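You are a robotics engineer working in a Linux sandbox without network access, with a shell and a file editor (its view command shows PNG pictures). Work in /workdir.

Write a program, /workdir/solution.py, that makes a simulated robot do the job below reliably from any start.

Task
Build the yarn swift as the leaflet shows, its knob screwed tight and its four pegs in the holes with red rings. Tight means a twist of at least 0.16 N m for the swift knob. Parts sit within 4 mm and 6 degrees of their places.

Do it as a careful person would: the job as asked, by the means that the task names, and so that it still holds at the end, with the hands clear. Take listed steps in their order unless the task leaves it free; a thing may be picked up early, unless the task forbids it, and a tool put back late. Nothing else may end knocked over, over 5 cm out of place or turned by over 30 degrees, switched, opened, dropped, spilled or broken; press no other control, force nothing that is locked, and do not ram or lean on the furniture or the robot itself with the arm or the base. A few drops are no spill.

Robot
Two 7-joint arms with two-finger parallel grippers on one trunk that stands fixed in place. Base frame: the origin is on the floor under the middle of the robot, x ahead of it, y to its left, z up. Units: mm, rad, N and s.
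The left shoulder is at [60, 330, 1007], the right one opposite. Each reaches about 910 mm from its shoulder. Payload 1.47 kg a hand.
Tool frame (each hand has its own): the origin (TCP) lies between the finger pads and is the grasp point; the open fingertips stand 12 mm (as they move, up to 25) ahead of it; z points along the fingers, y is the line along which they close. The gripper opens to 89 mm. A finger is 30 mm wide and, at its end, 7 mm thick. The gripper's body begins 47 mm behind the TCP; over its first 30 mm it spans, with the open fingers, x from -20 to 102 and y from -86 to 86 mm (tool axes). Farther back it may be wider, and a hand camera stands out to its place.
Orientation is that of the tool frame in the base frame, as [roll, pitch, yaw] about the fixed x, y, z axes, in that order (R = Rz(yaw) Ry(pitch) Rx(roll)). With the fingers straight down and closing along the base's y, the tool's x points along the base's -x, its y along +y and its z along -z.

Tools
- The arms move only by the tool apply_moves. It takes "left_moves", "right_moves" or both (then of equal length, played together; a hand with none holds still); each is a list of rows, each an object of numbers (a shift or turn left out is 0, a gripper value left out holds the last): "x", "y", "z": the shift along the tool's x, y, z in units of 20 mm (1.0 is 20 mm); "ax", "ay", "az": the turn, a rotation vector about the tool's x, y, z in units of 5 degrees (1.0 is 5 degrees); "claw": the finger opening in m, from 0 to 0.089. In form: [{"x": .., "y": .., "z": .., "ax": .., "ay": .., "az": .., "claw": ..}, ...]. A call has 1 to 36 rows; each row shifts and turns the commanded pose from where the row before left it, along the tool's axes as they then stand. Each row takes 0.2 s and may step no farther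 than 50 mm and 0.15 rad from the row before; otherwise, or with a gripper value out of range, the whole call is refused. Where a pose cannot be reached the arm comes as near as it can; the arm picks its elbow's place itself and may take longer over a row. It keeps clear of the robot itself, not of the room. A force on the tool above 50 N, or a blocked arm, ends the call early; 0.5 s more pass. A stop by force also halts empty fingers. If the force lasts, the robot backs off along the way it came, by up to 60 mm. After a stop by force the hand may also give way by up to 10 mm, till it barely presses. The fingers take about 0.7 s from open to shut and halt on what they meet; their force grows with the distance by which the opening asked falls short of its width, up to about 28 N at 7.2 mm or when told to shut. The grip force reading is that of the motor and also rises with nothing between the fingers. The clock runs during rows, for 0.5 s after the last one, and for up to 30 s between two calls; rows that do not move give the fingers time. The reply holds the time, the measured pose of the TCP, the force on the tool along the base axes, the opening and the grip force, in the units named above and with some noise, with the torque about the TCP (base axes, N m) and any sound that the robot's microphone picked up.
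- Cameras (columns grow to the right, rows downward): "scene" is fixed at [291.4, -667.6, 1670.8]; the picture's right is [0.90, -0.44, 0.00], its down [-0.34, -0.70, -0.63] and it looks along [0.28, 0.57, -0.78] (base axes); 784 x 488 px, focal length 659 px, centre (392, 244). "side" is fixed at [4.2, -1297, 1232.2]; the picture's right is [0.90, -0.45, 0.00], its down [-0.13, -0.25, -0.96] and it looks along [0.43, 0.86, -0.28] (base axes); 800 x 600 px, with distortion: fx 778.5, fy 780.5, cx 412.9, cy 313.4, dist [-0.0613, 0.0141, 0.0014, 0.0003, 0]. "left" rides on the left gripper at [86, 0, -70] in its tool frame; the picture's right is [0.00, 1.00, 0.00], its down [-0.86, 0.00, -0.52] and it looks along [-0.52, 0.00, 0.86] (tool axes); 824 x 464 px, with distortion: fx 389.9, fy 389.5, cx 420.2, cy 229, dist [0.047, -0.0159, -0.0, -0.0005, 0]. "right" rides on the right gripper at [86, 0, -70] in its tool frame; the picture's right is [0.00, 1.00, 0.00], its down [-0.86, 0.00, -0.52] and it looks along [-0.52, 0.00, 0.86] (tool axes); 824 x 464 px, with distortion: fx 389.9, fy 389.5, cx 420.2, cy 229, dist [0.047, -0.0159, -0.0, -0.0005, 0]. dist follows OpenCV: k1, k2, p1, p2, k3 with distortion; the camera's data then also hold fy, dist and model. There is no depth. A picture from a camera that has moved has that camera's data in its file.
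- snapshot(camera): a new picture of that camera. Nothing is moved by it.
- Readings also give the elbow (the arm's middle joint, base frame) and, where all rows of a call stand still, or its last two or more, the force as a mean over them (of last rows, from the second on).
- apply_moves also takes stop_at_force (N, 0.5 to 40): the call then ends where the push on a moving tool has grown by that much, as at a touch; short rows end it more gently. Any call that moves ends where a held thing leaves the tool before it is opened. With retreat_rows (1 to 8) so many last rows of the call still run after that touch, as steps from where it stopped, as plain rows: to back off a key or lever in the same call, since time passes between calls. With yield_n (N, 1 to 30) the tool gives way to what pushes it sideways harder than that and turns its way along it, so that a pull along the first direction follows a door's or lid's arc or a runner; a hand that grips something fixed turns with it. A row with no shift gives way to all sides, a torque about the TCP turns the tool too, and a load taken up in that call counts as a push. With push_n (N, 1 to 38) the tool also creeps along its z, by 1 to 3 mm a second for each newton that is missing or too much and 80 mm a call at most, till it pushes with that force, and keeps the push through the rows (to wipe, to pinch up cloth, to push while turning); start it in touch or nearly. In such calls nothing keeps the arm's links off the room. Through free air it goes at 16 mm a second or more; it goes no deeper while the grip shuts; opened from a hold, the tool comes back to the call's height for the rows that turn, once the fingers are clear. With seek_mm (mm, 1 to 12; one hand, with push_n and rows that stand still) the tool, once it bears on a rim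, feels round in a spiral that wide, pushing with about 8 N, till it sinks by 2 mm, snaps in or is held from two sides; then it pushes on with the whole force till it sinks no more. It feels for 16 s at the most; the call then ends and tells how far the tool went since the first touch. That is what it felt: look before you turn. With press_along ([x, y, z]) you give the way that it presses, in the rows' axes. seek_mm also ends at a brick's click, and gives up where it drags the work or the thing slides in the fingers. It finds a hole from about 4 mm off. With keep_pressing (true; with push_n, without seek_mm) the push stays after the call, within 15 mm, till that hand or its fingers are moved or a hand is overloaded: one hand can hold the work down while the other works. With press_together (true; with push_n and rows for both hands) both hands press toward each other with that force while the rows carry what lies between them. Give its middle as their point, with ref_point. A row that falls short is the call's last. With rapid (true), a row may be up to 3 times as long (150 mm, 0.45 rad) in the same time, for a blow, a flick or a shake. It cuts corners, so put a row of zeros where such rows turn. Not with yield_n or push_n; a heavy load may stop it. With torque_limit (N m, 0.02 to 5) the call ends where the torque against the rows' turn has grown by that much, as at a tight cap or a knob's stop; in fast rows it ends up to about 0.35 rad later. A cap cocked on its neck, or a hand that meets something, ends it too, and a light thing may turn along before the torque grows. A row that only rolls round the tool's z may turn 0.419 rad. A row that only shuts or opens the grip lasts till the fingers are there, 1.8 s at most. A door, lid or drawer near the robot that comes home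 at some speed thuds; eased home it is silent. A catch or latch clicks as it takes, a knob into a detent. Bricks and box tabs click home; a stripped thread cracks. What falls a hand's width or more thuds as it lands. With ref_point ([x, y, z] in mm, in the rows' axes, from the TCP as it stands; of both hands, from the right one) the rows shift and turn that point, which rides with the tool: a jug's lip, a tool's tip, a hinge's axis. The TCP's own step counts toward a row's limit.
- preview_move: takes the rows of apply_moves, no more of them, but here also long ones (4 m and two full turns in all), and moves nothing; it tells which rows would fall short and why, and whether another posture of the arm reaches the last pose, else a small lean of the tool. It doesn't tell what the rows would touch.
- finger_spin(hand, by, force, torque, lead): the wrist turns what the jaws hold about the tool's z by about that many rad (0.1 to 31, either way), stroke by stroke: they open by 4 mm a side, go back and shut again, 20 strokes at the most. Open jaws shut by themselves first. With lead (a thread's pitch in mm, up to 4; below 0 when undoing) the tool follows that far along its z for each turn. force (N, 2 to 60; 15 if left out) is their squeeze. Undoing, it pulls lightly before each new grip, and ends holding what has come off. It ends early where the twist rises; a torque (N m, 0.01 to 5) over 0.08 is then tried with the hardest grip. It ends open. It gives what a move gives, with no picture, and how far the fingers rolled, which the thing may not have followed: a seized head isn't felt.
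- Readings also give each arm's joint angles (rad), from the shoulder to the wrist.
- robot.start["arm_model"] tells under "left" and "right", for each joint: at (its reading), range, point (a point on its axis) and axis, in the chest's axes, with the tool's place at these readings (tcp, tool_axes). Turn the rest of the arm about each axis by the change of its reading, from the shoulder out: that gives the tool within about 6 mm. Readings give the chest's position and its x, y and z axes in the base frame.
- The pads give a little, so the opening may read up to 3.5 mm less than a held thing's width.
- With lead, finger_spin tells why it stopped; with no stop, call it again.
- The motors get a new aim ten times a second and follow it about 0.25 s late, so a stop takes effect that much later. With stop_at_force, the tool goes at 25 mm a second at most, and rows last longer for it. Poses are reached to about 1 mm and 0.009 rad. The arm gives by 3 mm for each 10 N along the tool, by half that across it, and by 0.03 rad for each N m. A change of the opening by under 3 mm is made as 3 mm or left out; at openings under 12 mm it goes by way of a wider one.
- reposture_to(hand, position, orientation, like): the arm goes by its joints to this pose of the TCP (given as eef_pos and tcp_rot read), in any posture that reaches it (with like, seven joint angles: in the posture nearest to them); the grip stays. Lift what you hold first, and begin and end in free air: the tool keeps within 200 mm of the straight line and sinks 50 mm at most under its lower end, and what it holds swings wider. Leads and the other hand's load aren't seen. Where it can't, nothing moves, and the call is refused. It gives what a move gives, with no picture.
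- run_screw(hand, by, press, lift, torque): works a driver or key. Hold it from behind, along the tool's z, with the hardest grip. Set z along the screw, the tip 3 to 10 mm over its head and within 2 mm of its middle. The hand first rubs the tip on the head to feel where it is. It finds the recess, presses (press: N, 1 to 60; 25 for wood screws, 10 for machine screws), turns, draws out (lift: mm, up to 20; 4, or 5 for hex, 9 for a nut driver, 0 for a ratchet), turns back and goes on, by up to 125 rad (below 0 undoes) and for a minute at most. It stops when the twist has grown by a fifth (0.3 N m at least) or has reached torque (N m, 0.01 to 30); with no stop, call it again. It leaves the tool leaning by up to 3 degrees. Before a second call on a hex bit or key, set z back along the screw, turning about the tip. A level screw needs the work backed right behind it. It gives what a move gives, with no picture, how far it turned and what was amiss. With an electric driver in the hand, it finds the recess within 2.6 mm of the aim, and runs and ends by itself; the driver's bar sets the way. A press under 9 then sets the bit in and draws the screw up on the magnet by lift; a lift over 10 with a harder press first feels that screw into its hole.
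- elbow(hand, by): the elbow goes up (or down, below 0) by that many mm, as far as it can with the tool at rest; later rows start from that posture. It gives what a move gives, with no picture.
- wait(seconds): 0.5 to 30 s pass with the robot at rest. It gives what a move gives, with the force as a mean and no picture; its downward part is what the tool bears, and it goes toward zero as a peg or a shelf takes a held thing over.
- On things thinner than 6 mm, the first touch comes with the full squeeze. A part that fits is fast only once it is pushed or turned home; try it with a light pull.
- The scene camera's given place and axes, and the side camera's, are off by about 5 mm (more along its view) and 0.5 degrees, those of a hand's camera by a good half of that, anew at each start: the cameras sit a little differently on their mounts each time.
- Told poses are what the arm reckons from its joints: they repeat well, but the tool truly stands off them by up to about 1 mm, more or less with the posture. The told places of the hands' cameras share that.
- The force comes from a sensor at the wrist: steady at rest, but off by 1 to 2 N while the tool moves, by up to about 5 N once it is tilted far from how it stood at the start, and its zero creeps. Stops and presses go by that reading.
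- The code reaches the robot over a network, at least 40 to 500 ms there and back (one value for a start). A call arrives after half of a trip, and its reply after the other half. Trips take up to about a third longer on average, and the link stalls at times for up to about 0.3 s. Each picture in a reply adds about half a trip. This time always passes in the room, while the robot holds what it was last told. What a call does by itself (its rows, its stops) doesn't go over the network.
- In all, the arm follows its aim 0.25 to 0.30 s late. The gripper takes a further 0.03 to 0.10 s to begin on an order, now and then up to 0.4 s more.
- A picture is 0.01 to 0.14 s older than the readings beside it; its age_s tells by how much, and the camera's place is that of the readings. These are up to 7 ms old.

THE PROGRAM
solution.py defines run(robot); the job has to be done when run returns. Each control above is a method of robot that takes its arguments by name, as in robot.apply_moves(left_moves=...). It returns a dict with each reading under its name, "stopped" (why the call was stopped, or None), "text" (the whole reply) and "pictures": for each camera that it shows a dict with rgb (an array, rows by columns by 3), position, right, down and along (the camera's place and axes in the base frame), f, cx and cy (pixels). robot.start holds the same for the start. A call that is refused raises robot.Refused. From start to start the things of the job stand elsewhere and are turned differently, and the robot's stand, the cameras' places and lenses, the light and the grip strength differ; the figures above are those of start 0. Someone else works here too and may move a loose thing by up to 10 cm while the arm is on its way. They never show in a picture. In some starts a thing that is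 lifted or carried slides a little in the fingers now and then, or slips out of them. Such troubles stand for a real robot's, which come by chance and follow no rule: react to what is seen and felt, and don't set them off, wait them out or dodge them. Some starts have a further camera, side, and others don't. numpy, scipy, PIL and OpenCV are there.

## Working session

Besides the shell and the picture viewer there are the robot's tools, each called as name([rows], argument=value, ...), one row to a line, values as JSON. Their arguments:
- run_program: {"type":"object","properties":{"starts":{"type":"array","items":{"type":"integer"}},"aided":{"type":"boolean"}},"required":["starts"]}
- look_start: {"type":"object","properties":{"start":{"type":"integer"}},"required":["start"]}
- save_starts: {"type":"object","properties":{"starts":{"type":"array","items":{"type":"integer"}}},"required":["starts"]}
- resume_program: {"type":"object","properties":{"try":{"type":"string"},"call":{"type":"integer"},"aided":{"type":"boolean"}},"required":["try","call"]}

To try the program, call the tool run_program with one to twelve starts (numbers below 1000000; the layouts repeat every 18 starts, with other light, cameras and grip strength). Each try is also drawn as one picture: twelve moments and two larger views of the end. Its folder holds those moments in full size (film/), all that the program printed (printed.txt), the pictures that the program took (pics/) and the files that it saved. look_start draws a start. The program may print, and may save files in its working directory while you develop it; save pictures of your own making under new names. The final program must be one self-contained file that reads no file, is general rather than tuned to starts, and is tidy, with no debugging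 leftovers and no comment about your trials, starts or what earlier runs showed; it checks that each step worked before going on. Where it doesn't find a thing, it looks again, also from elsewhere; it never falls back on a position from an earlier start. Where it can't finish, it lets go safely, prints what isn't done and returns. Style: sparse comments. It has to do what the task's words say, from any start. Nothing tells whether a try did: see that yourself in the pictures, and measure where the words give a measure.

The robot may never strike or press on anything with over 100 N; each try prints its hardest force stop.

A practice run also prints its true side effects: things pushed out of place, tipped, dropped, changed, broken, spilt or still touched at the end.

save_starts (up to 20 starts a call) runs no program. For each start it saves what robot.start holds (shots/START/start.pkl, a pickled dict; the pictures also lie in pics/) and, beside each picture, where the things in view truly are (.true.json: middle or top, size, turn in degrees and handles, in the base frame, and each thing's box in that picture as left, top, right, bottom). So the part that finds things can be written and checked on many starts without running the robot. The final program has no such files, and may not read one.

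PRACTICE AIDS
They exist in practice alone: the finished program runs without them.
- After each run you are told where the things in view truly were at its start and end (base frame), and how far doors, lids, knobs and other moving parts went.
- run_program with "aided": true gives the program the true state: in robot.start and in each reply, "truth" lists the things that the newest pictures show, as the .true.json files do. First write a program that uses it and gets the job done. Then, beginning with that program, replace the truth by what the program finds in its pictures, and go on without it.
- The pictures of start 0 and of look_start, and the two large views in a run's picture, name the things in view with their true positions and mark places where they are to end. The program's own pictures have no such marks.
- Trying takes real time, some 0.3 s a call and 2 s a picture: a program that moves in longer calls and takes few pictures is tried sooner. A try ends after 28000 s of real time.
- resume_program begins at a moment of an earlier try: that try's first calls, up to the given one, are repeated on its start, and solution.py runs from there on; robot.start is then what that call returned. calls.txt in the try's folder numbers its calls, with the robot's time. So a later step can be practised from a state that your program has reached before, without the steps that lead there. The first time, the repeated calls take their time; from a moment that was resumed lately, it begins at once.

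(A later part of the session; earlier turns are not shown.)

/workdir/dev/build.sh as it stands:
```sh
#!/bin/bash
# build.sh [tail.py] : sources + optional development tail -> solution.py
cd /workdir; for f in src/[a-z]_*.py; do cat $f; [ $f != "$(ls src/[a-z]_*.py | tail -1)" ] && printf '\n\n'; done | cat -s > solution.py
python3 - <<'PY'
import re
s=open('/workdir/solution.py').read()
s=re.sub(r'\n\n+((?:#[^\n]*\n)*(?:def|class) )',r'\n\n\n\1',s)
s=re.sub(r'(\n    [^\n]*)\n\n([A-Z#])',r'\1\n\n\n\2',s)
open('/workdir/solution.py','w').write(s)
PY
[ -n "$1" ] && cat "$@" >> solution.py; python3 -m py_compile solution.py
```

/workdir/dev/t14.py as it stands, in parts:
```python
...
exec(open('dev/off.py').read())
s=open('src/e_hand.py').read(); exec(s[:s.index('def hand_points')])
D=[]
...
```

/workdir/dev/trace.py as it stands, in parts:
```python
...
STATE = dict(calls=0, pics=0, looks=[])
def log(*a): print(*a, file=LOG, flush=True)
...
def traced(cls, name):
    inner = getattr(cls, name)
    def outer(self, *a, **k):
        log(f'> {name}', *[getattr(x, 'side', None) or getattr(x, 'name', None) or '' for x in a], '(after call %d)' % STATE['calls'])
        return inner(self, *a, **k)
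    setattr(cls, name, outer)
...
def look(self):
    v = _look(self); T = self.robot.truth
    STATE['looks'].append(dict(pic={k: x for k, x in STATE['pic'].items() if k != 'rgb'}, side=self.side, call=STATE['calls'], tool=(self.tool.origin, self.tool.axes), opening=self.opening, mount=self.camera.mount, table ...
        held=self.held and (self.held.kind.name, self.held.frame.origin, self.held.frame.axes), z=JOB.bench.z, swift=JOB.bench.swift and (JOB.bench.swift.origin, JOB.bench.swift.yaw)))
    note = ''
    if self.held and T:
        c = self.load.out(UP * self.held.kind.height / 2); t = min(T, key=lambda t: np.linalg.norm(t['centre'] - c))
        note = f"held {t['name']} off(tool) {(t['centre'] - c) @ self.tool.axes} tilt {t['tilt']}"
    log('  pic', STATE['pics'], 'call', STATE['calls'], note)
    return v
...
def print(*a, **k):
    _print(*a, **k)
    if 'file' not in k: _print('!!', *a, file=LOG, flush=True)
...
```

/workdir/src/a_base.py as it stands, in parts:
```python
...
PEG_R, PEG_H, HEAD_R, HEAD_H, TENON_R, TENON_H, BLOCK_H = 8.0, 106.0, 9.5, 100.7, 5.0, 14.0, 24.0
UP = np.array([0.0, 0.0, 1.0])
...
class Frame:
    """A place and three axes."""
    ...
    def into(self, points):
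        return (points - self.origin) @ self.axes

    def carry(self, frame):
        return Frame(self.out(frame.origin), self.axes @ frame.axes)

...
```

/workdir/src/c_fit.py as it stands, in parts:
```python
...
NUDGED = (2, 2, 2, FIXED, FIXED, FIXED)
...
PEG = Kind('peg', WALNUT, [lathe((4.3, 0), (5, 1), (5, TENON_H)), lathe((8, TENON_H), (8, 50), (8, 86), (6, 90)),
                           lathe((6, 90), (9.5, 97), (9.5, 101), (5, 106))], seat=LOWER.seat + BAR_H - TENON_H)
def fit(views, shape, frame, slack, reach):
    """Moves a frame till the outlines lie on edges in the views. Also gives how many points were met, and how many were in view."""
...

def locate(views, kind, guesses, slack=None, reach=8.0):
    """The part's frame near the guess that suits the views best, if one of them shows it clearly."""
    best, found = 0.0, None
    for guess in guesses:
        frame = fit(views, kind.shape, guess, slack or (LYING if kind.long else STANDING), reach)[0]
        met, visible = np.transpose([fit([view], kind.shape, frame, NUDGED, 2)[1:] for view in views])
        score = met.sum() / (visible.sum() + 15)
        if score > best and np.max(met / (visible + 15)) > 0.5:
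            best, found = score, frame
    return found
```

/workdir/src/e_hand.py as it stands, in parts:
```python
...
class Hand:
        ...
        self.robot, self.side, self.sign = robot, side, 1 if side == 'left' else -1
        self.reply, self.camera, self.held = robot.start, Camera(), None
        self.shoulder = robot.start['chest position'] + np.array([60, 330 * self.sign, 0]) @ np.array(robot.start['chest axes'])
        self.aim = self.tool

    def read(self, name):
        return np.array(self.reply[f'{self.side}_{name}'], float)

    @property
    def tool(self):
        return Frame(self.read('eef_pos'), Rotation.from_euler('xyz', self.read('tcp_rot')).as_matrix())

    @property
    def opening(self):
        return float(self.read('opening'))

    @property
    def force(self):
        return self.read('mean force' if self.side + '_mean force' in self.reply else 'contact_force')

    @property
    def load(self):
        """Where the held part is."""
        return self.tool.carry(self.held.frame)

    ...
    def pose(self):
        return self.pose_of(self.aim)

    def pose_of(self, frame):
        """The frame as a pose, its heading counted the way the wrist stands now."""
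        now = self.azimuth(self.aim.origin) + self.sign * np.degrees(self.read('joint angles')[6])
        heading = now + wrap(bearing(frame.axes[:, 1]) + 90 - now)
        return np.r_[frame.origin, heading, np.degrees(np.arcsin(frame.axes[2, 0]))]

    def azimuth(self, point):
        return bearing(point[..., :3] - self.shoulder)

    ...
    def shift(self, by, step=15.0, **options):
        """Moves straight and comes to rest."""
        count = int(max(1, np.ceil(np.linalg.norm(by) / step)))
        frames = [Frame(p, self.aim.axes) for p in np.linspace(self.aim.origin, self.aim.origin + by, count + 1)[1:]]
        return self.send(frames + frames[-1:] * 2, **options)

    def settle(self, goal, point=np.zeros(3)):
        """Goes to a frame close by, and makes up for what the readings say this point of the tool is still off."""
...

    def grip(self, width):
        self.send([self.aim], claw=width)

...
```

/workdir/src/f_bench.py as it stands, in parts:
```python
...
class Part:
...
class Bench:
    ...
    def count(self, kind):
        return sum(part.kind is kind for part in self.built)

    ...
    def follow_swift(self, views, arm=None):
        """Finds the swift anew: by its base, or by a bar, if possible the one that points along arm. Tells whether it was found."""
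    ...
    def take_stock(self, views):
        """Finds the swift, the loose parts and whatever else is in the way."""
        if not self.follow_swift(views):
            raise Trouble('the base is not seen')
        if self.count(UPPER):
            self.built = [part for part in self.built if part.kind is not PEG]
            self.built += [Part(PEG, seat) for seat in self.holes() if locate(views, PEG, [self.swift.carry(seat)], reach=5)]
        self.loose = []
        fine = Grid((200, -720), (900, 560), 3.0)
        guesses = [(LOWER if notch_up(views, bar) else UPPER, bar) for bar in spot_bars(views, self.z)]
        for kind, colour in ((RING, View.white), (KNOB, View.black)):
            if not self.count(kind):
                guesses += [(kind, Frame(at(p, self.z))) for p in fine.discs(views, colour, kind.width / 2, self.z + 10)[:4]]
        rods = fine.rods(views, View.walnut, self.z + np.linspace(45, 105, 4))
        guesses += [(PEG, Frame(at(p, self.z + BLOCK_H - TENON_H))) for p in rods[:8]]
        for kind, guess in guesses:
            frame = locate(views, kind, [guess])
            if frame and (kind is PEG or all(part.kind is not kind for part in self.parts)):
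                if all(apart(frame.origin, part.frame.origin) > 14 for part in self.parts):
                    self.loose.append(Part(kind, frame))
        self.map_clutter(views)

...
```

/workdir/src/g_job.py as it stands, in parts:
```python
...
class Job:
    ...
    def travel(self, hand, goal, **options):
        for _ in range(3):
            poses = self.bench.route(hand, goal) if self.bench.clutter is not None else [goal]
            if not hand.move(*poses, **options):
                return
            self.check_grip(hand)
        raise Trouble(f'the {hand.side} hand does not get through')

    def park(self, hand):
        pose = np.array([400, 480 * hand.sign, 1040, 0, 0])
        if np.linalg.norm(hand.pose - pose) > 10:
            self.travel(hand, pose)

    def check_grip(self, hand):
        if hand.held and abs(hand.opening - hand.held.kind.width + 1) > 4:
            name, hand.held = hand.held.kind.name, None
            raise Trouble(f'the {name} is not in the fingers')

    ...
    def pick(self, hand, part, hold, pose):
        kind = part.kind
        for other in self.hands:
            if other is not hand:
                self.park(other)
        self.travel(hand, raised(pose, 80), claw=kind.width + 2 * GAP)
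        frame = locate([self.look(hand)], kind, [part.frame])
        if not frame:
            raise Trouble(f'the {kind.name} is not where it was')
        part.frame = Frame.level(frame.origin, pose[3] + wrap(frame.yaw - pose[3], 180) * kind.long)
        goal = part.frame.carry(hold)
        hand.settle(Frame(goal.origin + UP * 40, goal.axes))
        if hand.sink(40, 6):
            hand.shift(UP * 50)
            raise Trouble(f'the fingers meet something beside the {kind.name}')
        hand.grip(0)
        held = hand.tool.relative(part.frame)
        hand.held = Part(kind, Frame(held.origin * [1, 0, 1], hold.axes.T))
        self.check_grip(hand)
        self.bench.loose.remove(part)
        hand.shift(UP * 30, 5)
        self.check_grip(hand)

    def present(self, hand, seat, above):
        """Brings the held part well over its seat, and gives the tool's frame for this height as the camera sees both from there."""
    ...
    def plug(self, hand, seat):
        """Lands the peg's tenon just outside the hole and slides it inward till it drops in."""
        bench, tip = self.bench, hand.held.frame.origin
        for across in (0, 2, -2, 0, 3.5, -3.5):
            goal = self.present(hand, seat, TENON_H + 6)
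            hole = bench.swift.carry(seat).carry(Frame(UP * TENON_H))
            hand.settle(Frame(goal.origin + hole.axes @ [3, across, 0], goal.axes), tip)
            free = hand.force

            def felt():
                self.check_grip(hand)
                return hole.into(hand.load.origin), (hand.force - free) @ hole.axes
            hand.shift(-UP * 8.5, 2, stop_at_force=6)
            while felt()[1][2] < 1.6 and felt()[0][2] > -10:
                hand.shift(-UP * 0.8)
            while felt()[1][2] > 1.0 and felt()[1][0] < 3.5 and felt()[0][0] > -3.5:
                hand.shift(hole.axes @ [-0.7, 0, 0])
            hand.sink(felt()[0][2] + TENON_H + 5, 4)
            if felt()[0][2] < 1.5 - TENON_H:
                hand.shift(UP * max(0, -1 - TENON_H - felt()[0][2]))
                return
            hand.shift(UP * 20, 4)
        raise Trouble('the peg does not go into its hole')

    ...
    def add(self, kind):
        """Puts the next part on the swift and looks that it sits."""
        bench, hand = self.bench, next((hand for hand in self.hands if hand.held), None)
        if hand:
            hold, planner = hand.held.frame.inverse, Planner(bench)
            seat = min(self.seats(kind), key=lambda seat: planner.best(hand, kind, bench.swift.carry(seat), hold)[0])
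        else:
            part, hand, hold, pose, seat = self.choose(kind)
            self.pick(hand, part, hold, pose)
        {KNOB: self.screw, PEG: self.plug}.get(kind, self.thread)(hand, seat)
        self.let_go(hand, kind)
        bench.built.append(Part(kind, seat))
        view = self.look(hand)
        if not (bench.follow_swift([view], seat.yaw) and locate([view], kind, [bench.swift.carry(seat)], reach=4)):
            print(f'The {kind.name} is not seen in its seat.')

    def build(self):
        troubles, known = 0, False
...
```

```bash
cd /workdir; cp -r src old/src_v2; python3 - <<'EOF'
import re
def sub(f,a,b):
    s=open(f).read(); assert s.count(a)==1,(f,a,s.count(a)); open(f,'w').write(s.replace(a,b))
sub('src/c_fit.py','''def locate(views''','''def agreement(views, kind, frame):
    """For each view, how many points of the part's outline lie on edges, and how many are in view."""
    return np.transpose([fit([view], kind.shape, frame, NUDGED, 2)[1:] for view in views])


def stands_at(views, kind, frame):
    met, visible = agreement(views, kind, frame)
    return met.sum() > 0.3 * (visible.sum() + 15)


def locate(views''')
sub('src/c_fit.py','''np.transpose([fit([view], kind.shape, frame, NUDGED, 2)[1:] for view in views])
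        score''','''agreement(views, kind, frame)
        score''')
sub('src/f_bench.py','''if locate(views, PEG, [self.swift.carry(seat)], reach=5)]''','''if stands_at(views, PEG, self.swift.carry(seat))]''')
sub('src/e_hand.py','''    def pose_of(self''','''    @property
    def wound(self):
        """Whether the shoulder has drifted toward the ends of its joints."""
        return np.abs(self.read('joint angles')[[0, 2]]).max() > 1.9

    def pose_of(self''')
sub('src/e_hand.py','''    def grip(self''','''    def unwind(self):
        ahead, heading = self.sign * np.radians([self.azimuth(self.aim.origin), self.pose[3]])
        self.reply = self.robot.reposture_to(hand=self.side, position=self.aim.origin.tolist(), like=[-ahead, -0.3, 0, 2.2, 0, 1.3, heading - ahead],
                                             orientation=Rotation.from_matrix(self.aim.axes).as_euler('xyz').tolist())
        self.aim = self.tool

    def grip(self''')
sub('src/g_job.py','''            self.travel(hand, pose)

''','''            self.travel(hand, pose)
        if hand.wound:
            hand.unwind()

''')
sub('src/g_job.py','''            if other is not hand:''','''            if other is not hand or hand.wound:''')
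sub('src/g_job.py','''        bench, tip = self.bench, hand.held.frame.origin
        for across in (0, 2, -2, 0, 3.5, -3.5):
            goal = self.present(hand, seat, TENON_H + 6)
            hole = bench.swift.carry(seat).carry(Frame(UP * TENON_H))
            hand.settle(Frame(goal.origin + hole.axes @ [3, across, 0], goal.axes), tip)
            free = hand.force

            def felt():
                self.check_grip(hand)
                return hole.into(hand.load.origin), (hand.force - free) @ hole.axes
            hand.shift(-UP * 8.5, 2, stop_at_force=6)
            while felt()[1][2] < 1.6 and felt()[0][2] > -10:
                hand.shift(-UP * 0.8)
''','''        for across in (0, 2, -2, 0, 3.5, -3.5):
            goal = self.present(hand, seat, TENON_H + 6)
            hole = self.bench.swift.carry(seat).carry(Frame(UP * TENON_H))
            hand.settle(Frame(goal.origin + hole.axes @ [3, across, 14], goal.axes), hand.held.frame.origin)
            free = hand.force

            def felt():
                self.check_grip(hand)
                return hole.into(hand.load.origin), (hand.force - free) @ hole.axes
            hand.shift(-UP * 22.5, 2, stop_at_force=6)
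            while felt()[1][2] < 1.6 and felt()[0][2] > -10:
                hand.shift(-UP * 0.8)
            if felt()[0][2] > 1:
                hand.held.frame.origin -= felt()[0][2] * hand.tool.axes[2]
''')
sub('src/g_job.py','''        bench.built.append(Part(kind, seat))
        view = self.look(hand)
        if not (bench.follow_swift([view], seat.yaw) and locate([view], kind, [bench.swift.carry(seat)], reach=4)):
            print(f'The {kind.name} is not seen in its seat.')
''','''        bench.built.append(Part(kind, seat))
        view = self.look(hand)
        bench.follow_swift([view], seat.yaw)
        if not stands_at([view], kind, bench.swift.carry(seat)):
            print(f'The {kind.name} is not seen in its seat.')
''')
sub('dev/trace.py','''    log('  pic', STATE['pics'], 'call', STATE['calls'], note)''','''    log('  pic', STATE['pics'], 'call', STATE['calls'], note, 'j', self.read('joint angles'))''')
EOF
cat >> dev/trace.py <<'EOF'
_stands = stands_at
def stands_at(views, kind, frame):
    met, vis = agreement(views, kind, frame); log('    stands', kind.name, met, vis, '%.2f' % (met.sum() / (vis.sum() + 15))); return _stands(views, kind, frame)
traced(Hand, 'unwind')
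EOF
dev/build.sh dev/trace.py
```

```text
(no output)
```

run_program(starts=[55,56,57,58,59,60,61,62,63,64,65,66], aided=true)

```text
start 55: the program ran to its end; ended at 2247 s after 719 calls; force stops 0; side effects: swift upper is still touched; picture: runs/031_start55/film.png
truly, at the start (base frame, mm): swift base middle [543.0, -128.0, 758.0], turned -10.0 degrees; bearing ring middle [343.0, -21.0, 728.0], turned -171.0 degrees; lower swift arm middle [472.0, 112.0, 730.0], turned 2.0 degrees; upper swift arm middle [538.0, -397.0, 730.0], turned -180.0 degrees; swift peg middle [441.0, 13.0, 783.0], turned -74.0 degrees; swift peg middle [502.0, 31.0, 783.0], turned -74.0 degrees; swift peg middle [465.0, -289.0, 783.0], turned -86.0 degrees; swift peg middle [528.0, -285.0, 783.0], turned -86.0 degrees; swift knob middle [361.0, -319.0, 729.0], turned 53.0 degrees; braiding stand leg middle [580.0, -571.0, 821.0], turned -90.0 degrees; peg block middle [471.0, 22.0, 732.0], turned -74.0 degrees; braiding stand leg middle [640.0, -571.0, 821.0], turned -90.0 degrees; braiding stand leg middle [580.0, -639.0, 821.0], turned -90.0 degrees; peg block middle [496.0, -287.0, 732.0], turned -86.0 degrees; leaflet middle [795.0, -96.0, 853.0], turned -89.0 degrees; braiding stand top middle [430.0, -605.0, 743.0], turned -90.0 degrees
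truly, at the end (base frame, mm): swift base middle [548.0, -125.0, 758.0], turned -10.0 degrees; bearing ring middle [548.0, -124.0, 758.0], turned -174.0 degrees; lower swift arm middle [549.0, -125.0, 776.0], turned -38.0 degrees; upper swift arm middle [354.0, -477.0, 1017.0], turned 179.0 degrees; swift peg middle [441.0, 13.0, 783.0], turned -74.0 degrees; swift peg middle [502.0, 31.0, 783.0], turned -74.0 degrees; swift peg middle [480.0, -307.0, 783.0], turned -74.0 degrees; swift peg middle [541.0, -290.0, 783.0], turned -75.0 degrees; swift knob middle [361.0, -319.0, 729.0], turned 53.0 degrees; braiding stand leg middle [580.0, -571.0, 821.0], turned -90.0 degrees; braiding stand top middle [430.0, -605.0, 743.0], turned -90.0 degrees; braiding stand leg middle [580.0, -639.0, 821.0], turned -90.0 degrees; rest block middle [430.0, -605.0, 727.0], turned -90.0 degrees; braiding stand leg middle [640.0, -571.0, 821.0], turned -90.0 degrees; braiding stand leg middle [640.0, -639.0, 821.0], turned -90.0 degrees; peg block middle [511.0, -298.0, 732.0], turned -74.0 degrees
Trouble: the upper arm does not go down the spindle.
Trouble: the upper arm does not go down the spindle.
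Trouble: the upper arm does not go down the spindle.
Trouble: the upper arm does not go down the spindle.
Trouble: the upper arm does not go down the spindle.
Trouble: the upper arm does not go down the spindle.

start 56: the program ran to its end; ended at 732 s after 276 calls; force stops 0; side effects: none; picture: runs/031_start56/film.png
truly, at the start (base frame, mm): swift base middle [633.0, -35.0, 758.0], turned 91.0 degrees; bearing ring middle [409.0, -25.0, 728.0], turned -122.0 degrees; lower swift arm middle [529.0, 255.0, 730.0], turned 3.0 degrees; upper swift arm middle [630.0, -305.0, 730.0], turned 2.0 degrees; swift peg middle [440.0, 56.0, 783.0], turned -67.0 degrees; swift peg middle [499.0, 82.0, 783.0], turned -67.0 degrees; swift peg middle [566.0, -152.0, 783.0], turned -92.0 degrees; swift peg middle [630.0, -154.0, 783.0], turned -92.0 degrees; swift knob middle [435.0, -146.0, 729.0], turned -111.0 degrees; peg block middle [470.0, 69.0, 732.0], turned -67.0 degrees; peg block middle [598.0, -153.0, 732.0], turned -92.0 degrees; braiding stand leg middle [630.0, -421.0, 821.0], turned -90.0 degrees; braiding stand top middle [480.0, -455.0, 743.0], turned -90.0 degrees; braiding stand leg middle [690.0, -421.0, 821.0], turned -90.0 degrees; rest block middle [480.0, -455.0, 727.0], turned -90.0 degrees; braiding stand leg middle [630.0, -489.0, 821.0], turned -90.0 degrees
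truly, at the end (base frame, mm): swift base middle [633.0, -35.0, 758.0], turned 90.0 degrees; bearing ring middle [632.0, -35.0, 758.0], turned -69.0 degrees; lower swift arm middle [633.0, -35.0, 776.0], turned -53.0 degrees; upper swift arm middle [633.0, -35.0, 776.0], turned 36.0 degrees; swift peg middle [703.0, -129.0, 825.0], turned -50.0 degrees; swift peg middle [538.0, -104.0, 825.0], turned 48.0 degrees; swift peg middle [727.0, 34.0, 825.0], turned -123.0 degrees; swift peg middle [562.0, 58.0, 825.0], turned -110.0 degrees; swift knob middle [633.0, -35.0, 796.0], turned -127.0 degrees; braiding stand top middle [480.0, -455.0, 743.0], turned -90.0 degrees; braiding stand leg middle [630.0, -489.0, 821.0], turned -90.0 degrees; braiding stand leg middle [630.0, -421.0, 821.0], turned -90.0 degrees; rest block middle [480.0, -455.0, 727.0], turned -90.0 degrees; large counterweight middle [415.0, -630.0, 726.0], turned -90.0 degrees; braiding stand leg middle [690.0, -489.0, 821.0], turned -90.0 degrees; braiding stand leg middle [690.0, -421.0, 821.0], turned -90.0 degrees
Trouble: the lower arm is not in the fingers.
The peg is not seen in its seat.

start 57: the program ran to its end; ended at 615 s after 253 calls; force stops 0; side effects: none; picture: runs/031_start57/film.png
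truly, at the start (base frame, mm): swift base middle [558.0, -45.0, 758.0], turned 10.0 degrees; bearing ring middle [386.0, -39.0, 728.0], turned -164.0 degrees; lower swift arm middle [526.0, 206.0, 730.0], turned -3.0 degrees; upper swift arm middle [556.0, -350.0, 730.0], turned -3.0 degrees; swift peg middle [636.0, 93.0, 783.0], turned -62.0 degrees; swift peg middle [692.0, 124.0, 783.0], turned -62.0 degrees; swift peg middle [511.0, -197.0, 783.0], turned -71.0 degrees; swift peg middle [571.0, -176.0, 783.0], turned -71.0 degrees; swift knob middle [445.0, 89.0, 729.0], turned 102.0 degrees; peg block middle [541.0, -187.0, 732.0], turned -71.0 degrees; braiding stand leg middle [630.0, -471.0, 821.0], turned -90.0 degrees; braiding stand leg middle [690.0, -471.0, 821.0], turned -90.0 degrees; leaflet middle [875.0, -19.0, 853.0], turned -98.0 degrees; braiding stand leg middle [630.0, -539.0, 821.0], turned -90.0 degrees; peg block middle [664.0, 108.0, 732.0], turned -62.0 degrees; braiding stand leg middle [690.0, -539.0, 821.0], turned -90.0 degrees
truly, at the end (base frame, mm): swift base middle [558.0, -44.0, 758.0], turned 10.0 degrees; bearing ring middle [558.0, -45.0, 758.0], turned -147.0 degrees; lower swift arm middle [558.0, -45.0, 776.0], turned -66.0 degrees; upper swift arm middle [557.0, -45.0, 776.0], turned 24.0 degrees; swift peg middle [511.0, 62.0, 825.0], turned -100.0 degrees; swift peg middle [451.0, -92.0, 825.0], turned -100.0 degrees; swift peg middle [605.0, -152.0, 825.0], turned -59.0 degrees; swift peg middle [664.0, 2.0, 825.0], turned -77.0 degrees; swift knob middle [558.0, -44.0, 796.0], turned 60.0 degrees; braiding stand top middle [480.0, -505.0, 743.0], turned -90.0 degrees; braiding stand leg middle [630.0, -471.0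, 821.0], turned -90.0 degrees; braiding stand leg middle [630.0, -539.0, 821.0], turned -90.0 degrees; rest block middle [480.0, -505.0, 727.0], turned -90.0 degrees; braiding stand leg middle [690.0, -471.0, 821.0], turned -90.0 degrees; braiding stand leg middle [690.0, -539.0, 821.0], turned -90.0 degrees; large counterweight middle [415.0, -680.0, 726.0], turned -90.0 degrees

start 58: the program ran to its end; ended at 619 s after 271 calls; force stops 0; side effects: none; picture: runs/031_start58/film.png
truly, at the start (base frame, mm): swift base middle [617.0, -94.0, 758.0], turned 89.0 degrees; bearing ring middle [433.0, -36.0, 728.0], turned -123.0 degrees; lower swift arm middle [584.0, 110.0, 730.0], turned 2.0 degrees; upper swift arm middle [579.0, -340.0, 730.0], turned -1.0 degrees; swift peg middle [554.0, 43.0, 783.0], turned -91.0 degrees; swift peg middle [618.0, 42.0, 783.0], turned -91.0 degrees; swift peg middle [533.0, -274.0, 783.0], turned -79.0 degrees; swift peg middle [596.0, -262.0, 783.0], turned -79.0 degrees; swift knob middle [452.0, -274.0, 729.0], turned 85.0 degrees; peg block middle [586.0, 43.0, 732.0], turned -91.0 degrees; peg block middle [564.0, -268.0, 732.0], turned -79.0 degrees; braiding stand leg middle [680.0, -521.0, 821.0], turned -90.0 degrees
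truly, at the end (base frame, mm): swift base middle [617.0, -94.0, 758.0], turned 89.0 degrees; bearing ring middle [616.0, -94.0, 758.0], turned -98.0 degrees; lower swift arm middle [616.0, -94.0, 776.0], turned 50.0 degrees; upper swift arm middle [617.0, -94.0, 776.0], turned -40.0 degrees; swift peg middle [527.0, -19.0, 825.0], turned -50.0 degrees; swift peg middle [707.0, -168.0, 825.0], turned -114.0 degrees; swift peg middle [542.0, -184.0, 825.0], turned -118.0 degrees; swift peg middle [691.0, -4.0, 825.0], turned -73.0 degrees; swift knob middle [617.0, -94.0, 796.0], turned 58.0 degrees; braiding stand top middle [530.0, -555.0, 743.0], turned -90.0 degrees; rest block middle [530.0, -555.0, 727.0], turned -90.0 degrees; braiding stand leg middle [680.0, -521.0, 821.0], turned -90.0 degrees; braiding stand leg middle [680.0, -589.0, 821.0], turned -90.0 degrees; large counterweight middle [465.0, -730.0, 726.0], turned -90.0 degrees; braiding stand leg middle [740.0, -521.0, 821.0], turned -90.0 degrees; peg block middle [564.0, -268.0, 732.0], turned -80.0 degrees
Trouble: the knob is not in the fingers.

start 59: the program ran to its end; ended at 481 s after 238 calls; force stops 0; side effects: none; picture: runs/031_start59/film.png
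truly, at the start (base frame, mm): swift base middle [591.0, -53.0, 758.0], turned 142.0 degrees; bearing ring middle [428.0, 73.0, 728.0], turned -85.0 degrees; lower swift arm middle [568.0, 186.0, 730.0], turned 175.0 degrees; upper swift arm middle [615.0, -317.0, 730.0], turned 5.0 degrees; swift peg middle [551.0, 97.0, 783.0], turned -76.0 degrees; swift peg middle [613.0, 112.0, 783.0], turned -76.0 degrees; swift peg middle [480.0, -203.0, 783.0], turned -107.0 degrees; swift peg middle [541.0, -222.0, 783.0], turned -107.0 degrees; swift knob middle [368.0, -19.0, 729.0], turned 114.0 degrees; peg block middle [511.0, -213.0, 732.0], turned -107.0 degrees; braiding stand leg middle [630.0, -471.0, 821.0], turned -90.0 degrees; braiding stand leg middle [690.0, -471.0, 821.0], turned -90.0 degrees; peg block middle [582.0, 104.0, 732.0], turned -76.0 degrees; braiding stand leg middle [630.0, -539.0, 821.0], turned -90.0 degrees; braiding stand leg middle [690.0, -539.0, 821.0], turned -90.0 degrees; leg block middle [660.0, -505.0, 733.0], turned -90.0 degrees
truly, at the end (base frame, mm): swift base middle [592.0, -58.0, 758.0], turned 142.0 degrees; bearing ring middle [592.0, -58.0, 758.0], turned -85.0 degrees; lower swift arm middle [592.0, -57.0, 776.0], turned 125.0 degrees; upper swift arm middle [592.0, -57.0, 776.0], turned 35.0 degrees; swift peg middle [551.0, 97.0, 783.0], turned -76.0 degrees; swift peg middle [613.0, 112.0, 783.0], turned -76.0 degrees; swift peg middle [480.0, -203.0, 783.0], turned -107.0 degrees; swift peg middle [541.0, -222.0, 783.0], turned -107.0 degrees; swift knob middle [678.0, 50.0, 736.0], turned 167.0 degrees; braiding stand top middle [480.0, -505.0, 743.0], turned -90.0 degrees; braiding stand leg middle [630.0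, -471.0, 821.0], turned -90.0 degrees; braiding stand leg middle [630.0, -539.0, 821.0], turned -90.0 degrees; rest block middle [480.0, -505.0, 727.0], turned -90.0 degrees; braiding stand leg middle [690.0, -471.0, 821.0], turned -90.0 degrees; braiding stand leg middle [690.0, -539.0, 821.0], turned -90.0 degrees; large counterweight middle [415.0, -680.0, 726.0], turned -90.0 degrees
Trouble: the knob does not come tight.
Trouble: no knob is seen lying about.
Trouble: no knob is seen lying about.
Trouble: no knob is seen lying about.
Trouble: no knob is seen lying about.
Trouble: no knob is seen lying about.

start 60: the program ran to its end; ended at 637 s after 243 calls; force stops 0; side effects: none; picture: runs/031_start60/film.png
truly, at the start (base frame, mm): swift base middle [472.0, -66.0, 758.0], turned -89.0 degrees; bearing ring middle [610.0, -35.0, 728.0], turned 104.0 degrees; lower swift arm middle [526.0, 219.0, 730.0], turned 179.0 degrees; upper swift arm middle [483.0, -318.0, 730.0], turned -20.0 degrees; swift peg middle [571.0, 130.0, 783.0], turned -126.0 degrees; swift peg middle [623.0, 93.0, 783.0], turned -126.0 degrees; swift peg middle [475.0, -187.0, 783.0], turned -95.0 degrees; swift peg middle [539.0, -192.0, 783.0], turned -95.0 degrees; swift knob middle [603.0, -106.0, 729.0], turned 20.0 degrees; peg block middle [507.0, -190.0, 732.0], turned -95.0 degrees; peg block middle [597.0, 112.0, 732.0], turned -126.0 degrees; braiding stand leg middle [580.0, -471.0, 821.0], turned -90.0 degrees; braiding stand leg middle [640.0, -471.0, 821.0], turned -90.0 degrees; leaflet middle [799.0, -159.0, 853.0], turned -82.0 degrees; braiding stand top middle [430.0, -505.0, 743.0], turned -90.0 degrees
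truly, at the end (base frame, mm): swift base middle [472.0, -66.0, 758.0], turned -89.0 degrees; bearing ring middle [472.0, -66.0, 758.0], turned 124.0 degrees; lower swift arm middle [472.0, -66.0, 776.0], turned 139.0 degrees; upper swift arm middle [472.0, -66.0, 776.0], turned 49.0 degrees; swift peg middle [395.0, -154.0, 825.0], turned -165.0 degrees; swift peg middle [549.0, 23.0, 825.0], turned 174.0 degrees; swift peg middle [560.0, -143.0, 825.0], turned -52.0 degrees; swift peg middle [383.0, 11.0, 825.0], turned 56.0 degrees; swift knob middle [472.0, -66.0, 796.0], turned 15.0 degrees; braiding stand leg middle [580.0, -471.0, 821.0], turned -90.0 degrees; braiding stand leg middle [580.0, -539.0, 821.0], turned -90.0 degrees; braiding stand top middle [430.0, -505.0, 743.0], turned -90.0 degrees; rest block middle [430.0, -505.0, 727.0], turned -90.0 degrees; braiding stand leg middle [640.0, -471.0, 821.0], turned -90.0 degrees; braiding stand leg middle [640.0, -539.0, 821.0], turned -90.0 degrees; leg block middle [610.0, -505.0, 733.0], turned -90.0 degrees

start 61: the program ran to its end; ended at 678 s after 249 calls; force stops 0; side effects: none; picture: runs/031_start61/film.png
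truly, at the start (base frame, mm): swift base middle [595.0, -78.0, 758.0], turned 178.0 degrees; bearing ring middle [488.0, 63.0, 728.0], turned 74.0 degrees; lower swift arm middle [554.0, 146.0, 730.0], turned -1.0 degrees; upper swift arm middle [415.0, -145.0, 730.0], turned -96.0 degrees; swift peg middle [591.0, 81.0, 783.0], turned -103.0 degrees; swift peg middle [653.0, 66.0, 783.0], turned -103.0 degrees; swift peg middle [615.0, -263.0, 783.0], turned -84.0 degrees; swift peg middle [679.0, -256.0, 783.0], turned -84.0 degrees; swift knob middle [596.0, -191.0, 729.0], turned 147.0 degrees; braiding stand leg middle [630.0, -521.0, 821.0], turned -90.0 degrees; braiding stand leg middle [690.0, -521.0, 821.0], turned -90.0 degrees; peg block middle [647.0, -259.0, 732.0], turned -84.0 degrees; braiding stand leg middle [630.0, -589.0, 821.0], turned -90.0 degrees; braiding stand leg middle [690.0, -589.0, 821.0], turned -90.0 degrees; braiding stand top middle [480.0, -555.0, 743.0], turned -90.0 degrees; peg block middle [622.0, 73.0, 732.0], turned -103.0 degrees
truly, at the end (base frame, mm): swift base middle [594.0, -78.0, 758.0], turned 178.0 degrees; bearing ring middle [594.0, -78.0, 758.0], turned 44.0 degrees; lower swift arm middle [594.0, -79.0, 776.0], turned -44.0 degrees; upper swift arm middle [594.0, -79.0, 776.0], turned -134.0 degrees; swift peg middle [512.0, -162.0, 825.0], turned -167.0 degrees; swift peg middle [676.0, 5.0, 825.0], turned -101.0 degrees; swift peg middle [678.0, -160.0, 825.0], turned -10.0 degrees; swift peg middle [510.0, 2.0, 825.0], turned -15.0 degrees; swift knob middle [594.0, -78.0, 796.0], turned 101.0 degrees; braiding stand top middle [480.0, -555.0, 743.0], turned -90.0 degrees; braiding stand leg middle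 [630.0, -521.0, 821.0], turned -90.0 degrees; rest block middle [480.0, -555.0, 727.0], turned -90.0 degrees; braiding stand leg middle [630.0, -589.0, 821.0], turned -90.0 degrees; braiding stand leg middle [690.0, -521.0, 821.0], turned -90.0 degrees; braiding stand leg middle [690.0, -589.0, 821.0], turned -90.0 degrees; large counterweight middle [415.0, -730.0, 726.0], turned -90.0 degrees

start 62: the program ran to its end; ended at 661 s after 253 calls; force stops 0; side effects: none; picture: runs/031_start62/film.png
truly, at the start (base frame, mm): swift base middle [427.0, 6.0, 758.0], turned 179.0 degrees; bearing ring middle [453.0, -135.0, 728.0], turned -89.0 degrees; lower swift arm middle [598.0, 152.0, 730.0], turned 0.0 degrees; upper swift arm middle [524.0, -347.0, 730.0], turned 157.0 degrees; swift peg middle [563.0, -66.0, 783.0], turned -58.0 degrees; swift peg middle [617.0, -32.0, 783.0], turned -58.0 degrees; swift peg middle [458.0, -200.0, 783.0], turned -88.0 degrees; swift peg middle [522.0, -198.0, 783.0], turned -88.0 degrees; swift knob middle [639.0, -169.0, 729.0], turned -37.0 degrees; peg block middle [490.0, -199.0, 732.0], turned -88.0 degrees; braiding stand leg middle [630.0, -521.0, 821.0], turned -90.0 degrees; peg block middle [590.0, -49.0, 732.0], turned -58.0 degrees; braiding stand top middle [480.0, -555.0, 743.0], turned -90.0 degrees; braiding stand leg middle [690.0, -521.0, 821.0], turned -90.0 degrees; rest block middle [480.0, -555.0, 727.0], turned -90.0 degrees; braiding stand leg middle [630.0, -589.0, 821.0], turned -90.0 degrees
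truly, at the end (base frame, mm): swift base middle [427.0, 5.0, 758.0], turned 179.0 degrees; bearing ring middle [427.0, 5.0, 758.0], turned -131.0 degrees; lower swift arm middle [427.0, 5.0, 776.0], turned -59.0 degrees; upper swift arm middle [426.0, 5.0, 776.0], turned -149.0 degrees; swift peg middle [326.0, -55.0, 825.0], turned -48.0 degrees; swift peg middle [367.0, 105.0, 825.0], turned -70.0 degrees; swift peg middle [487.0, -95.0, 825.0], turned -76.0 degrees; swift peg middle [527.0, 65.0, 825.0], turned -69.0 degrees; swift knob middle [427.0, 5.0, 796.0], turned -5.0 degrees; braiding stand top middle [480.0, -555.0, 743.0], turned -90.0 degrees; braiding stand leg middle [630.0, -521.0, 821.0], turned -90.0 degrees; rest block middle [480.0, -555.0, 727.0], turned -90.0 degrees; braiding stand leg middle [630.0, -589.0, 821.0], turned -90.0 degrees; braiding stand leg middle [690.0, -521.0, 821.0], turned -90.0 degrees; braiding stand leg middle [690.0, -589.0, 821.0], turned -90.0 degrees; large counterweight middle [415.0, -730.0, 726.0], turned -90.0 degrees

start 63: the program ran to its end; ended at 663 s after 249 calls; force stops 0; side effects: none; picture: runs/031_start63/film.png
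truly, at the start (base frame, mm): swift base middle [602.0, -63.0, 758.0], turned 156.0 degrees; bearing ring middle [528.0, 134.0, 728.0], turned 11.0 degrees; lower swift arm middle [589.0, 212.0, 730.0], turned 0.0 degrees; upper swift arm middle [577.0, -332.0, 730.0], turned 15.0 degrees; swift peg middle [620.0, 113.0, 783.0], turned -111.0 degrees; swift peg middle [680.0, 90.0, 783.0], turned -111.0 degrees; swift peg middle [582.0, -218.0, 783.0], turned -91.0 degrees; swift peg middle [646.0, -219.0, 783.0], turned -91.0 degrees; swift knob middle [456.0, -94.0, 729.0], turned 76.0 degrees; peg block middle [614.0, -219.0, 732.0], turned -91.0 degrees; braiding stand leg middle [630.0, -471.0, 821.0], turned -90.0 degrees; braiding stand top middle [480.0, -505.0, 743.0], turned -90.0 degrees
truly, at the end (base frame, mm): swift base middle [602.0, -64.0, 758.0], turned 156.0 degrees; bearing ring middle [602.0, -64.0, 758.0], turned -9.0 degrees; lower swift arm middle [602.0, -64.0, 776.0], turned -49.0 degrees; upper swift arm middle [602.0, -63.0, 776.0], turned 42.0 degrees; swift peg middle [690.0, 14.0, 825.0], turned -115.0 degrees; swift peg middle [525.0, 25.0, 825.0], turned -113.0 degrees; swift peg middle [514.0, -141.0, 825.0], turned -83.0 degrees; swift peg middle [678.0, -152.0, 825.0], turned -106.0 degrees; swift knob middle [602.0, -64.0, 796.0], turned 90.0 degrees; braiding stand top middle [480.0, -505.0, 743.0], turned -90.0 degrees; braiding stand leg middle [630.0, -471.0, 821.0], turned -90.0 degrees; braiding stand leg middle [630.0, -539.0, 821.0], turned -90.0 degrees; rest block middle [480.0, -505.0, 727.0], turned -90.0 degrees; braiding stand leg middle [690.0, -471.0, 821.0], turned -90.0 degrees; braiding stand leg middle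 [690.0, -539.0, 821.0], turned -90.0 degrees; large counterweight middle [415.0, -680.0, 726.0], turned -90.0 degrees

start 64: the program ran to its end; ended at 587 s after 237 calls; force stops 0; side effects: none; picture: runs/031_start64/film.png
truly, at the start (base frame, mm): swift base middle [674.0, -105.0, 758.0], turned 133.0 degrees; bearing ring middle [494.0, -62.0, 728.0], turned 142.0 degrees; lower swift arm middle [597.0, 143.0, 730.0], turned -3.0 degrees; upper swift arm middle [619.0, -400.0, 730.0], turned -9.0 degrees; swift peg middle [533.0, 53.0, 783.0], turned -74.0 degrees; swift peg middle [595.0, 70.0, 783.0], turned -74.0 degrees; swift peg middle [605.0, -281.0, 783.0], turned -84.0 degrees; swift peg middle [668.0, -274.0, 783.0], turned -84.0 degrees; swift knob middle [487.0, -202.0, 729.0], turned 165.0 degrees; peg block middle [564.0, 62.0, 732.0], turned -74.0 degrees; peg block middle [637.0, -278.0, 732.0], turned -84.0 degrees
truly, at the end (base frame, mm): swift base middle [675.0, -105.0, 758.0], turned 133.0 degrees; bearing ring middle [674.0, -105.0, 758.0], turned 148.0 degrees; lower swift arm middle [675.0, -105.0, 776.0], turned 41.0 degrees; upper swift arm middle [675.0, -105.0, 776.0], turned -49.0 degrees; swift peg middle [586.0, -182.0, 825.0], turned -97.0 degrees; swift peg middle [752.0, -194.0, 825.0], turned -120.0 degrees; swift peg middle [598.0, -17.0, 825.0], turned -60.0 degrees; swift peg middle [763.0, -29.0, 825.0], turned -61.0 degrees; swift knob middle [675.0, -105.0, 796.0], turned 172.0 degrees; braiding stand top middle [530.0, -555.0, 743.0], turned -90.0 degrees; rest block middle [530.0, -555.0, 727.0], turned -90.0 degrees; braiding stand leg middle [680.0, -521.0, 821.0],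 turned -90.0 degrees; braiding stand leg middle [680.0, -589.0, 821.0], turned -90.0 degrees; braiding stand leg middle [740.0, -521.0, 821.0], turned -90.0 degrees; large counterweight middle [465.0, -730.0, 726.0], turned -90.0 degrees; braiding stand leg middle [740.0, -589.0, 821.0], turned -90.0 degrees

start 65: the program ran to its end; ended at 661 s after 250 calls; force stops 0; side effects: none; picture: runs/031_start65/film.png
truly, at the start (base frame, mm): swift base middle [548.0, -60.0, 758.0], turned -87.0 degrees; bearing ring middle [583.0, 198.0, 728.0], turned -33.0 degrees; lower swift arm middle [661.0, 18.0, 730.0], turned 89.0 degrees; upper swift arm middle [554.0, -301.0, 730.0], turned -169.0 degrees; swift peg middle [470.0, 90.0, 783.0], turned -74.0 degrees; swift peg middle [532.0, 108.0, 783.0], turned -74.0 degrees; swift peg middle [547.0, -205.0, 783.0], turned -91.0 degrees; swift peg middle [611.0, -206.0, 783.0], turned -91.0 degrees; swift knob middle [389.0, 59.0, 729.0], turned 27.0 degrees; peg block middle [501.0, 99.0, 732.0], turned -74.0 degrees; peg block middle [579.0, -205.0, 732.0], turned -91.0 degrees; braiding stand leg middle [630.0, -471.0, 821.0], turned -90.0 degrees; braiding stand top middle [480.0, -505.0, 743.0], turned -90.0 degrees
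truly, at the end (base frame, mm): swift base middle [548.0, -60.0, 758.0], turned -87.0 degrees; bearing ring middle [548.0, -59.0, 758.0], turned -82.0 degrees; lower swift arm middle [548.0, -60.0, 776.0], turned 160.0 degrees; upper swift arm middle [549.0, -60.0, 776.0], turned -110.0 degrees; swift peg middle [438.0, -19.0, 825.0], turned -80.0 degrees; swift peg middle [589.0, 50.0, 825.0], turned -78.0 degrees; swift peg middle [508.0, -169.0, 825.0], turned -54.0 degrees; swift peg middle [658.0, -100.0, 825.0], turned -77.0 degrees; swift knob middle [548.0, -60.0, 796.0], turned 22.0 degrees; braiding stand top middle [480.0, -505.0, 743.0], turned -90.0 degrees; braiding stand leg middle [630.0, -471.0, 821.0], turned -90.0 degrees; rest block middle [480.0, -505.0, 727.0], turned -90.0 degrees; braiding stand leg middle [630.0, -539.0, 821.0], turned -90.0 degrees; braiding stand leg middle [690.0, -471.0, 821.0], turned -90.0 degrees; braiding stand leg middle [690.0, -539.0, 821.0], turned -90.0 degrees; large counterweight middle [415.0, -680.0, 726.0], turned -90.0 degrees

start 66: the program ran to its end; ended at 626 s after 250 calls; force stops 0; side effects: none; picture: runs/031_start66/film.png
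truly, at the start (base frame, mm): swift base middle [569.0, -80.0, 758.0], turned -75.0 degrees; bearing ring middle [401.0, -205.0, 728.0], turned -160.0 degrees; lower swift arm middle [535.0, 157.0, 730.0], turned -3.0 degrees; upper swift arm middle [577.0, -334.0, 730.0], turned 175.0 degrees; swift peg middle [617.0, 65.0, 783.0], turned -100.0 degrees; swift peg middle [680.0, 54.0, 783.0], turned -100.0 degrees; swift peg middle [522.0, -229.0, 783.0], turned -103.0 degrees; swift peg middle [584.0, -243.0, 783.0], turned -103.0 degrees; swift knob middle [430.0, 68.0, 729.0], turned 34.0 degrees; peg block middle [553.0, -236.0, 732.0], turned -103.0 degrees; braiding stand leg middle [630.0, -521.0, 821.0], turned -90.0 degrees; peg block middle [648.0, 59.0, 732.0], turned -100.0 degrees; braiding stand top middle [480.0, -555.0, 743.0], turned -90.0 degrees; braiding stand leg middle [690.0, -521.0, 821.0], turned -90.0 degrees; rest block middle [480.0, -555.0, 727.0], turned -90.0 degrees; braiding stand leg middle [630.0, -589.0, 821.0], turned -90.0 degrees
truly, at the end (base frame, mm): swift base middle [569.0, -79.0, 758.0], turned -76.0 degrees; bearing ring middle [569.0, -79.0, 758.0], turned -143.0 degrees; lower swift arm middle [569.0, -79.0, 776.0], turned -67.0 degrees; upper swift arm middle [570.0, -79.0, 776.0], turned -157.0 degrees; swift peg middle [462.0, -125.0, 825.0], turned -123.0 degrees; swift peg middle [523.0, 28.0, 825.0], turned -108.0 degrees; swift peg middle [616.0, -186.0, 825.0], turned -93.0 degrees; swift peg middle [677.0, -33.0, 825.0], turned 24.0 degrees; swift knob middle [569.0, -79.0, 796.0], turned 30.0 degrees; braiding stand top middle [480.0, -555.0, 743.0], turned -90.0 degrees; braiding stand leg middle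 [630.0, -521.0, 821.0], turned -90.0 degrees; rest block middle [480.0, -555.0, 727.0], turned -90.0 degrees; large counterweight middle [415.0, -730.0, 726.0], turned -90.0 degrees; leg block middle [660.0, -555.0, 733.0], turned -90.0 degrees; peg block middle [553.0, -236.0, 732.0], turned -103.0 degrees
```

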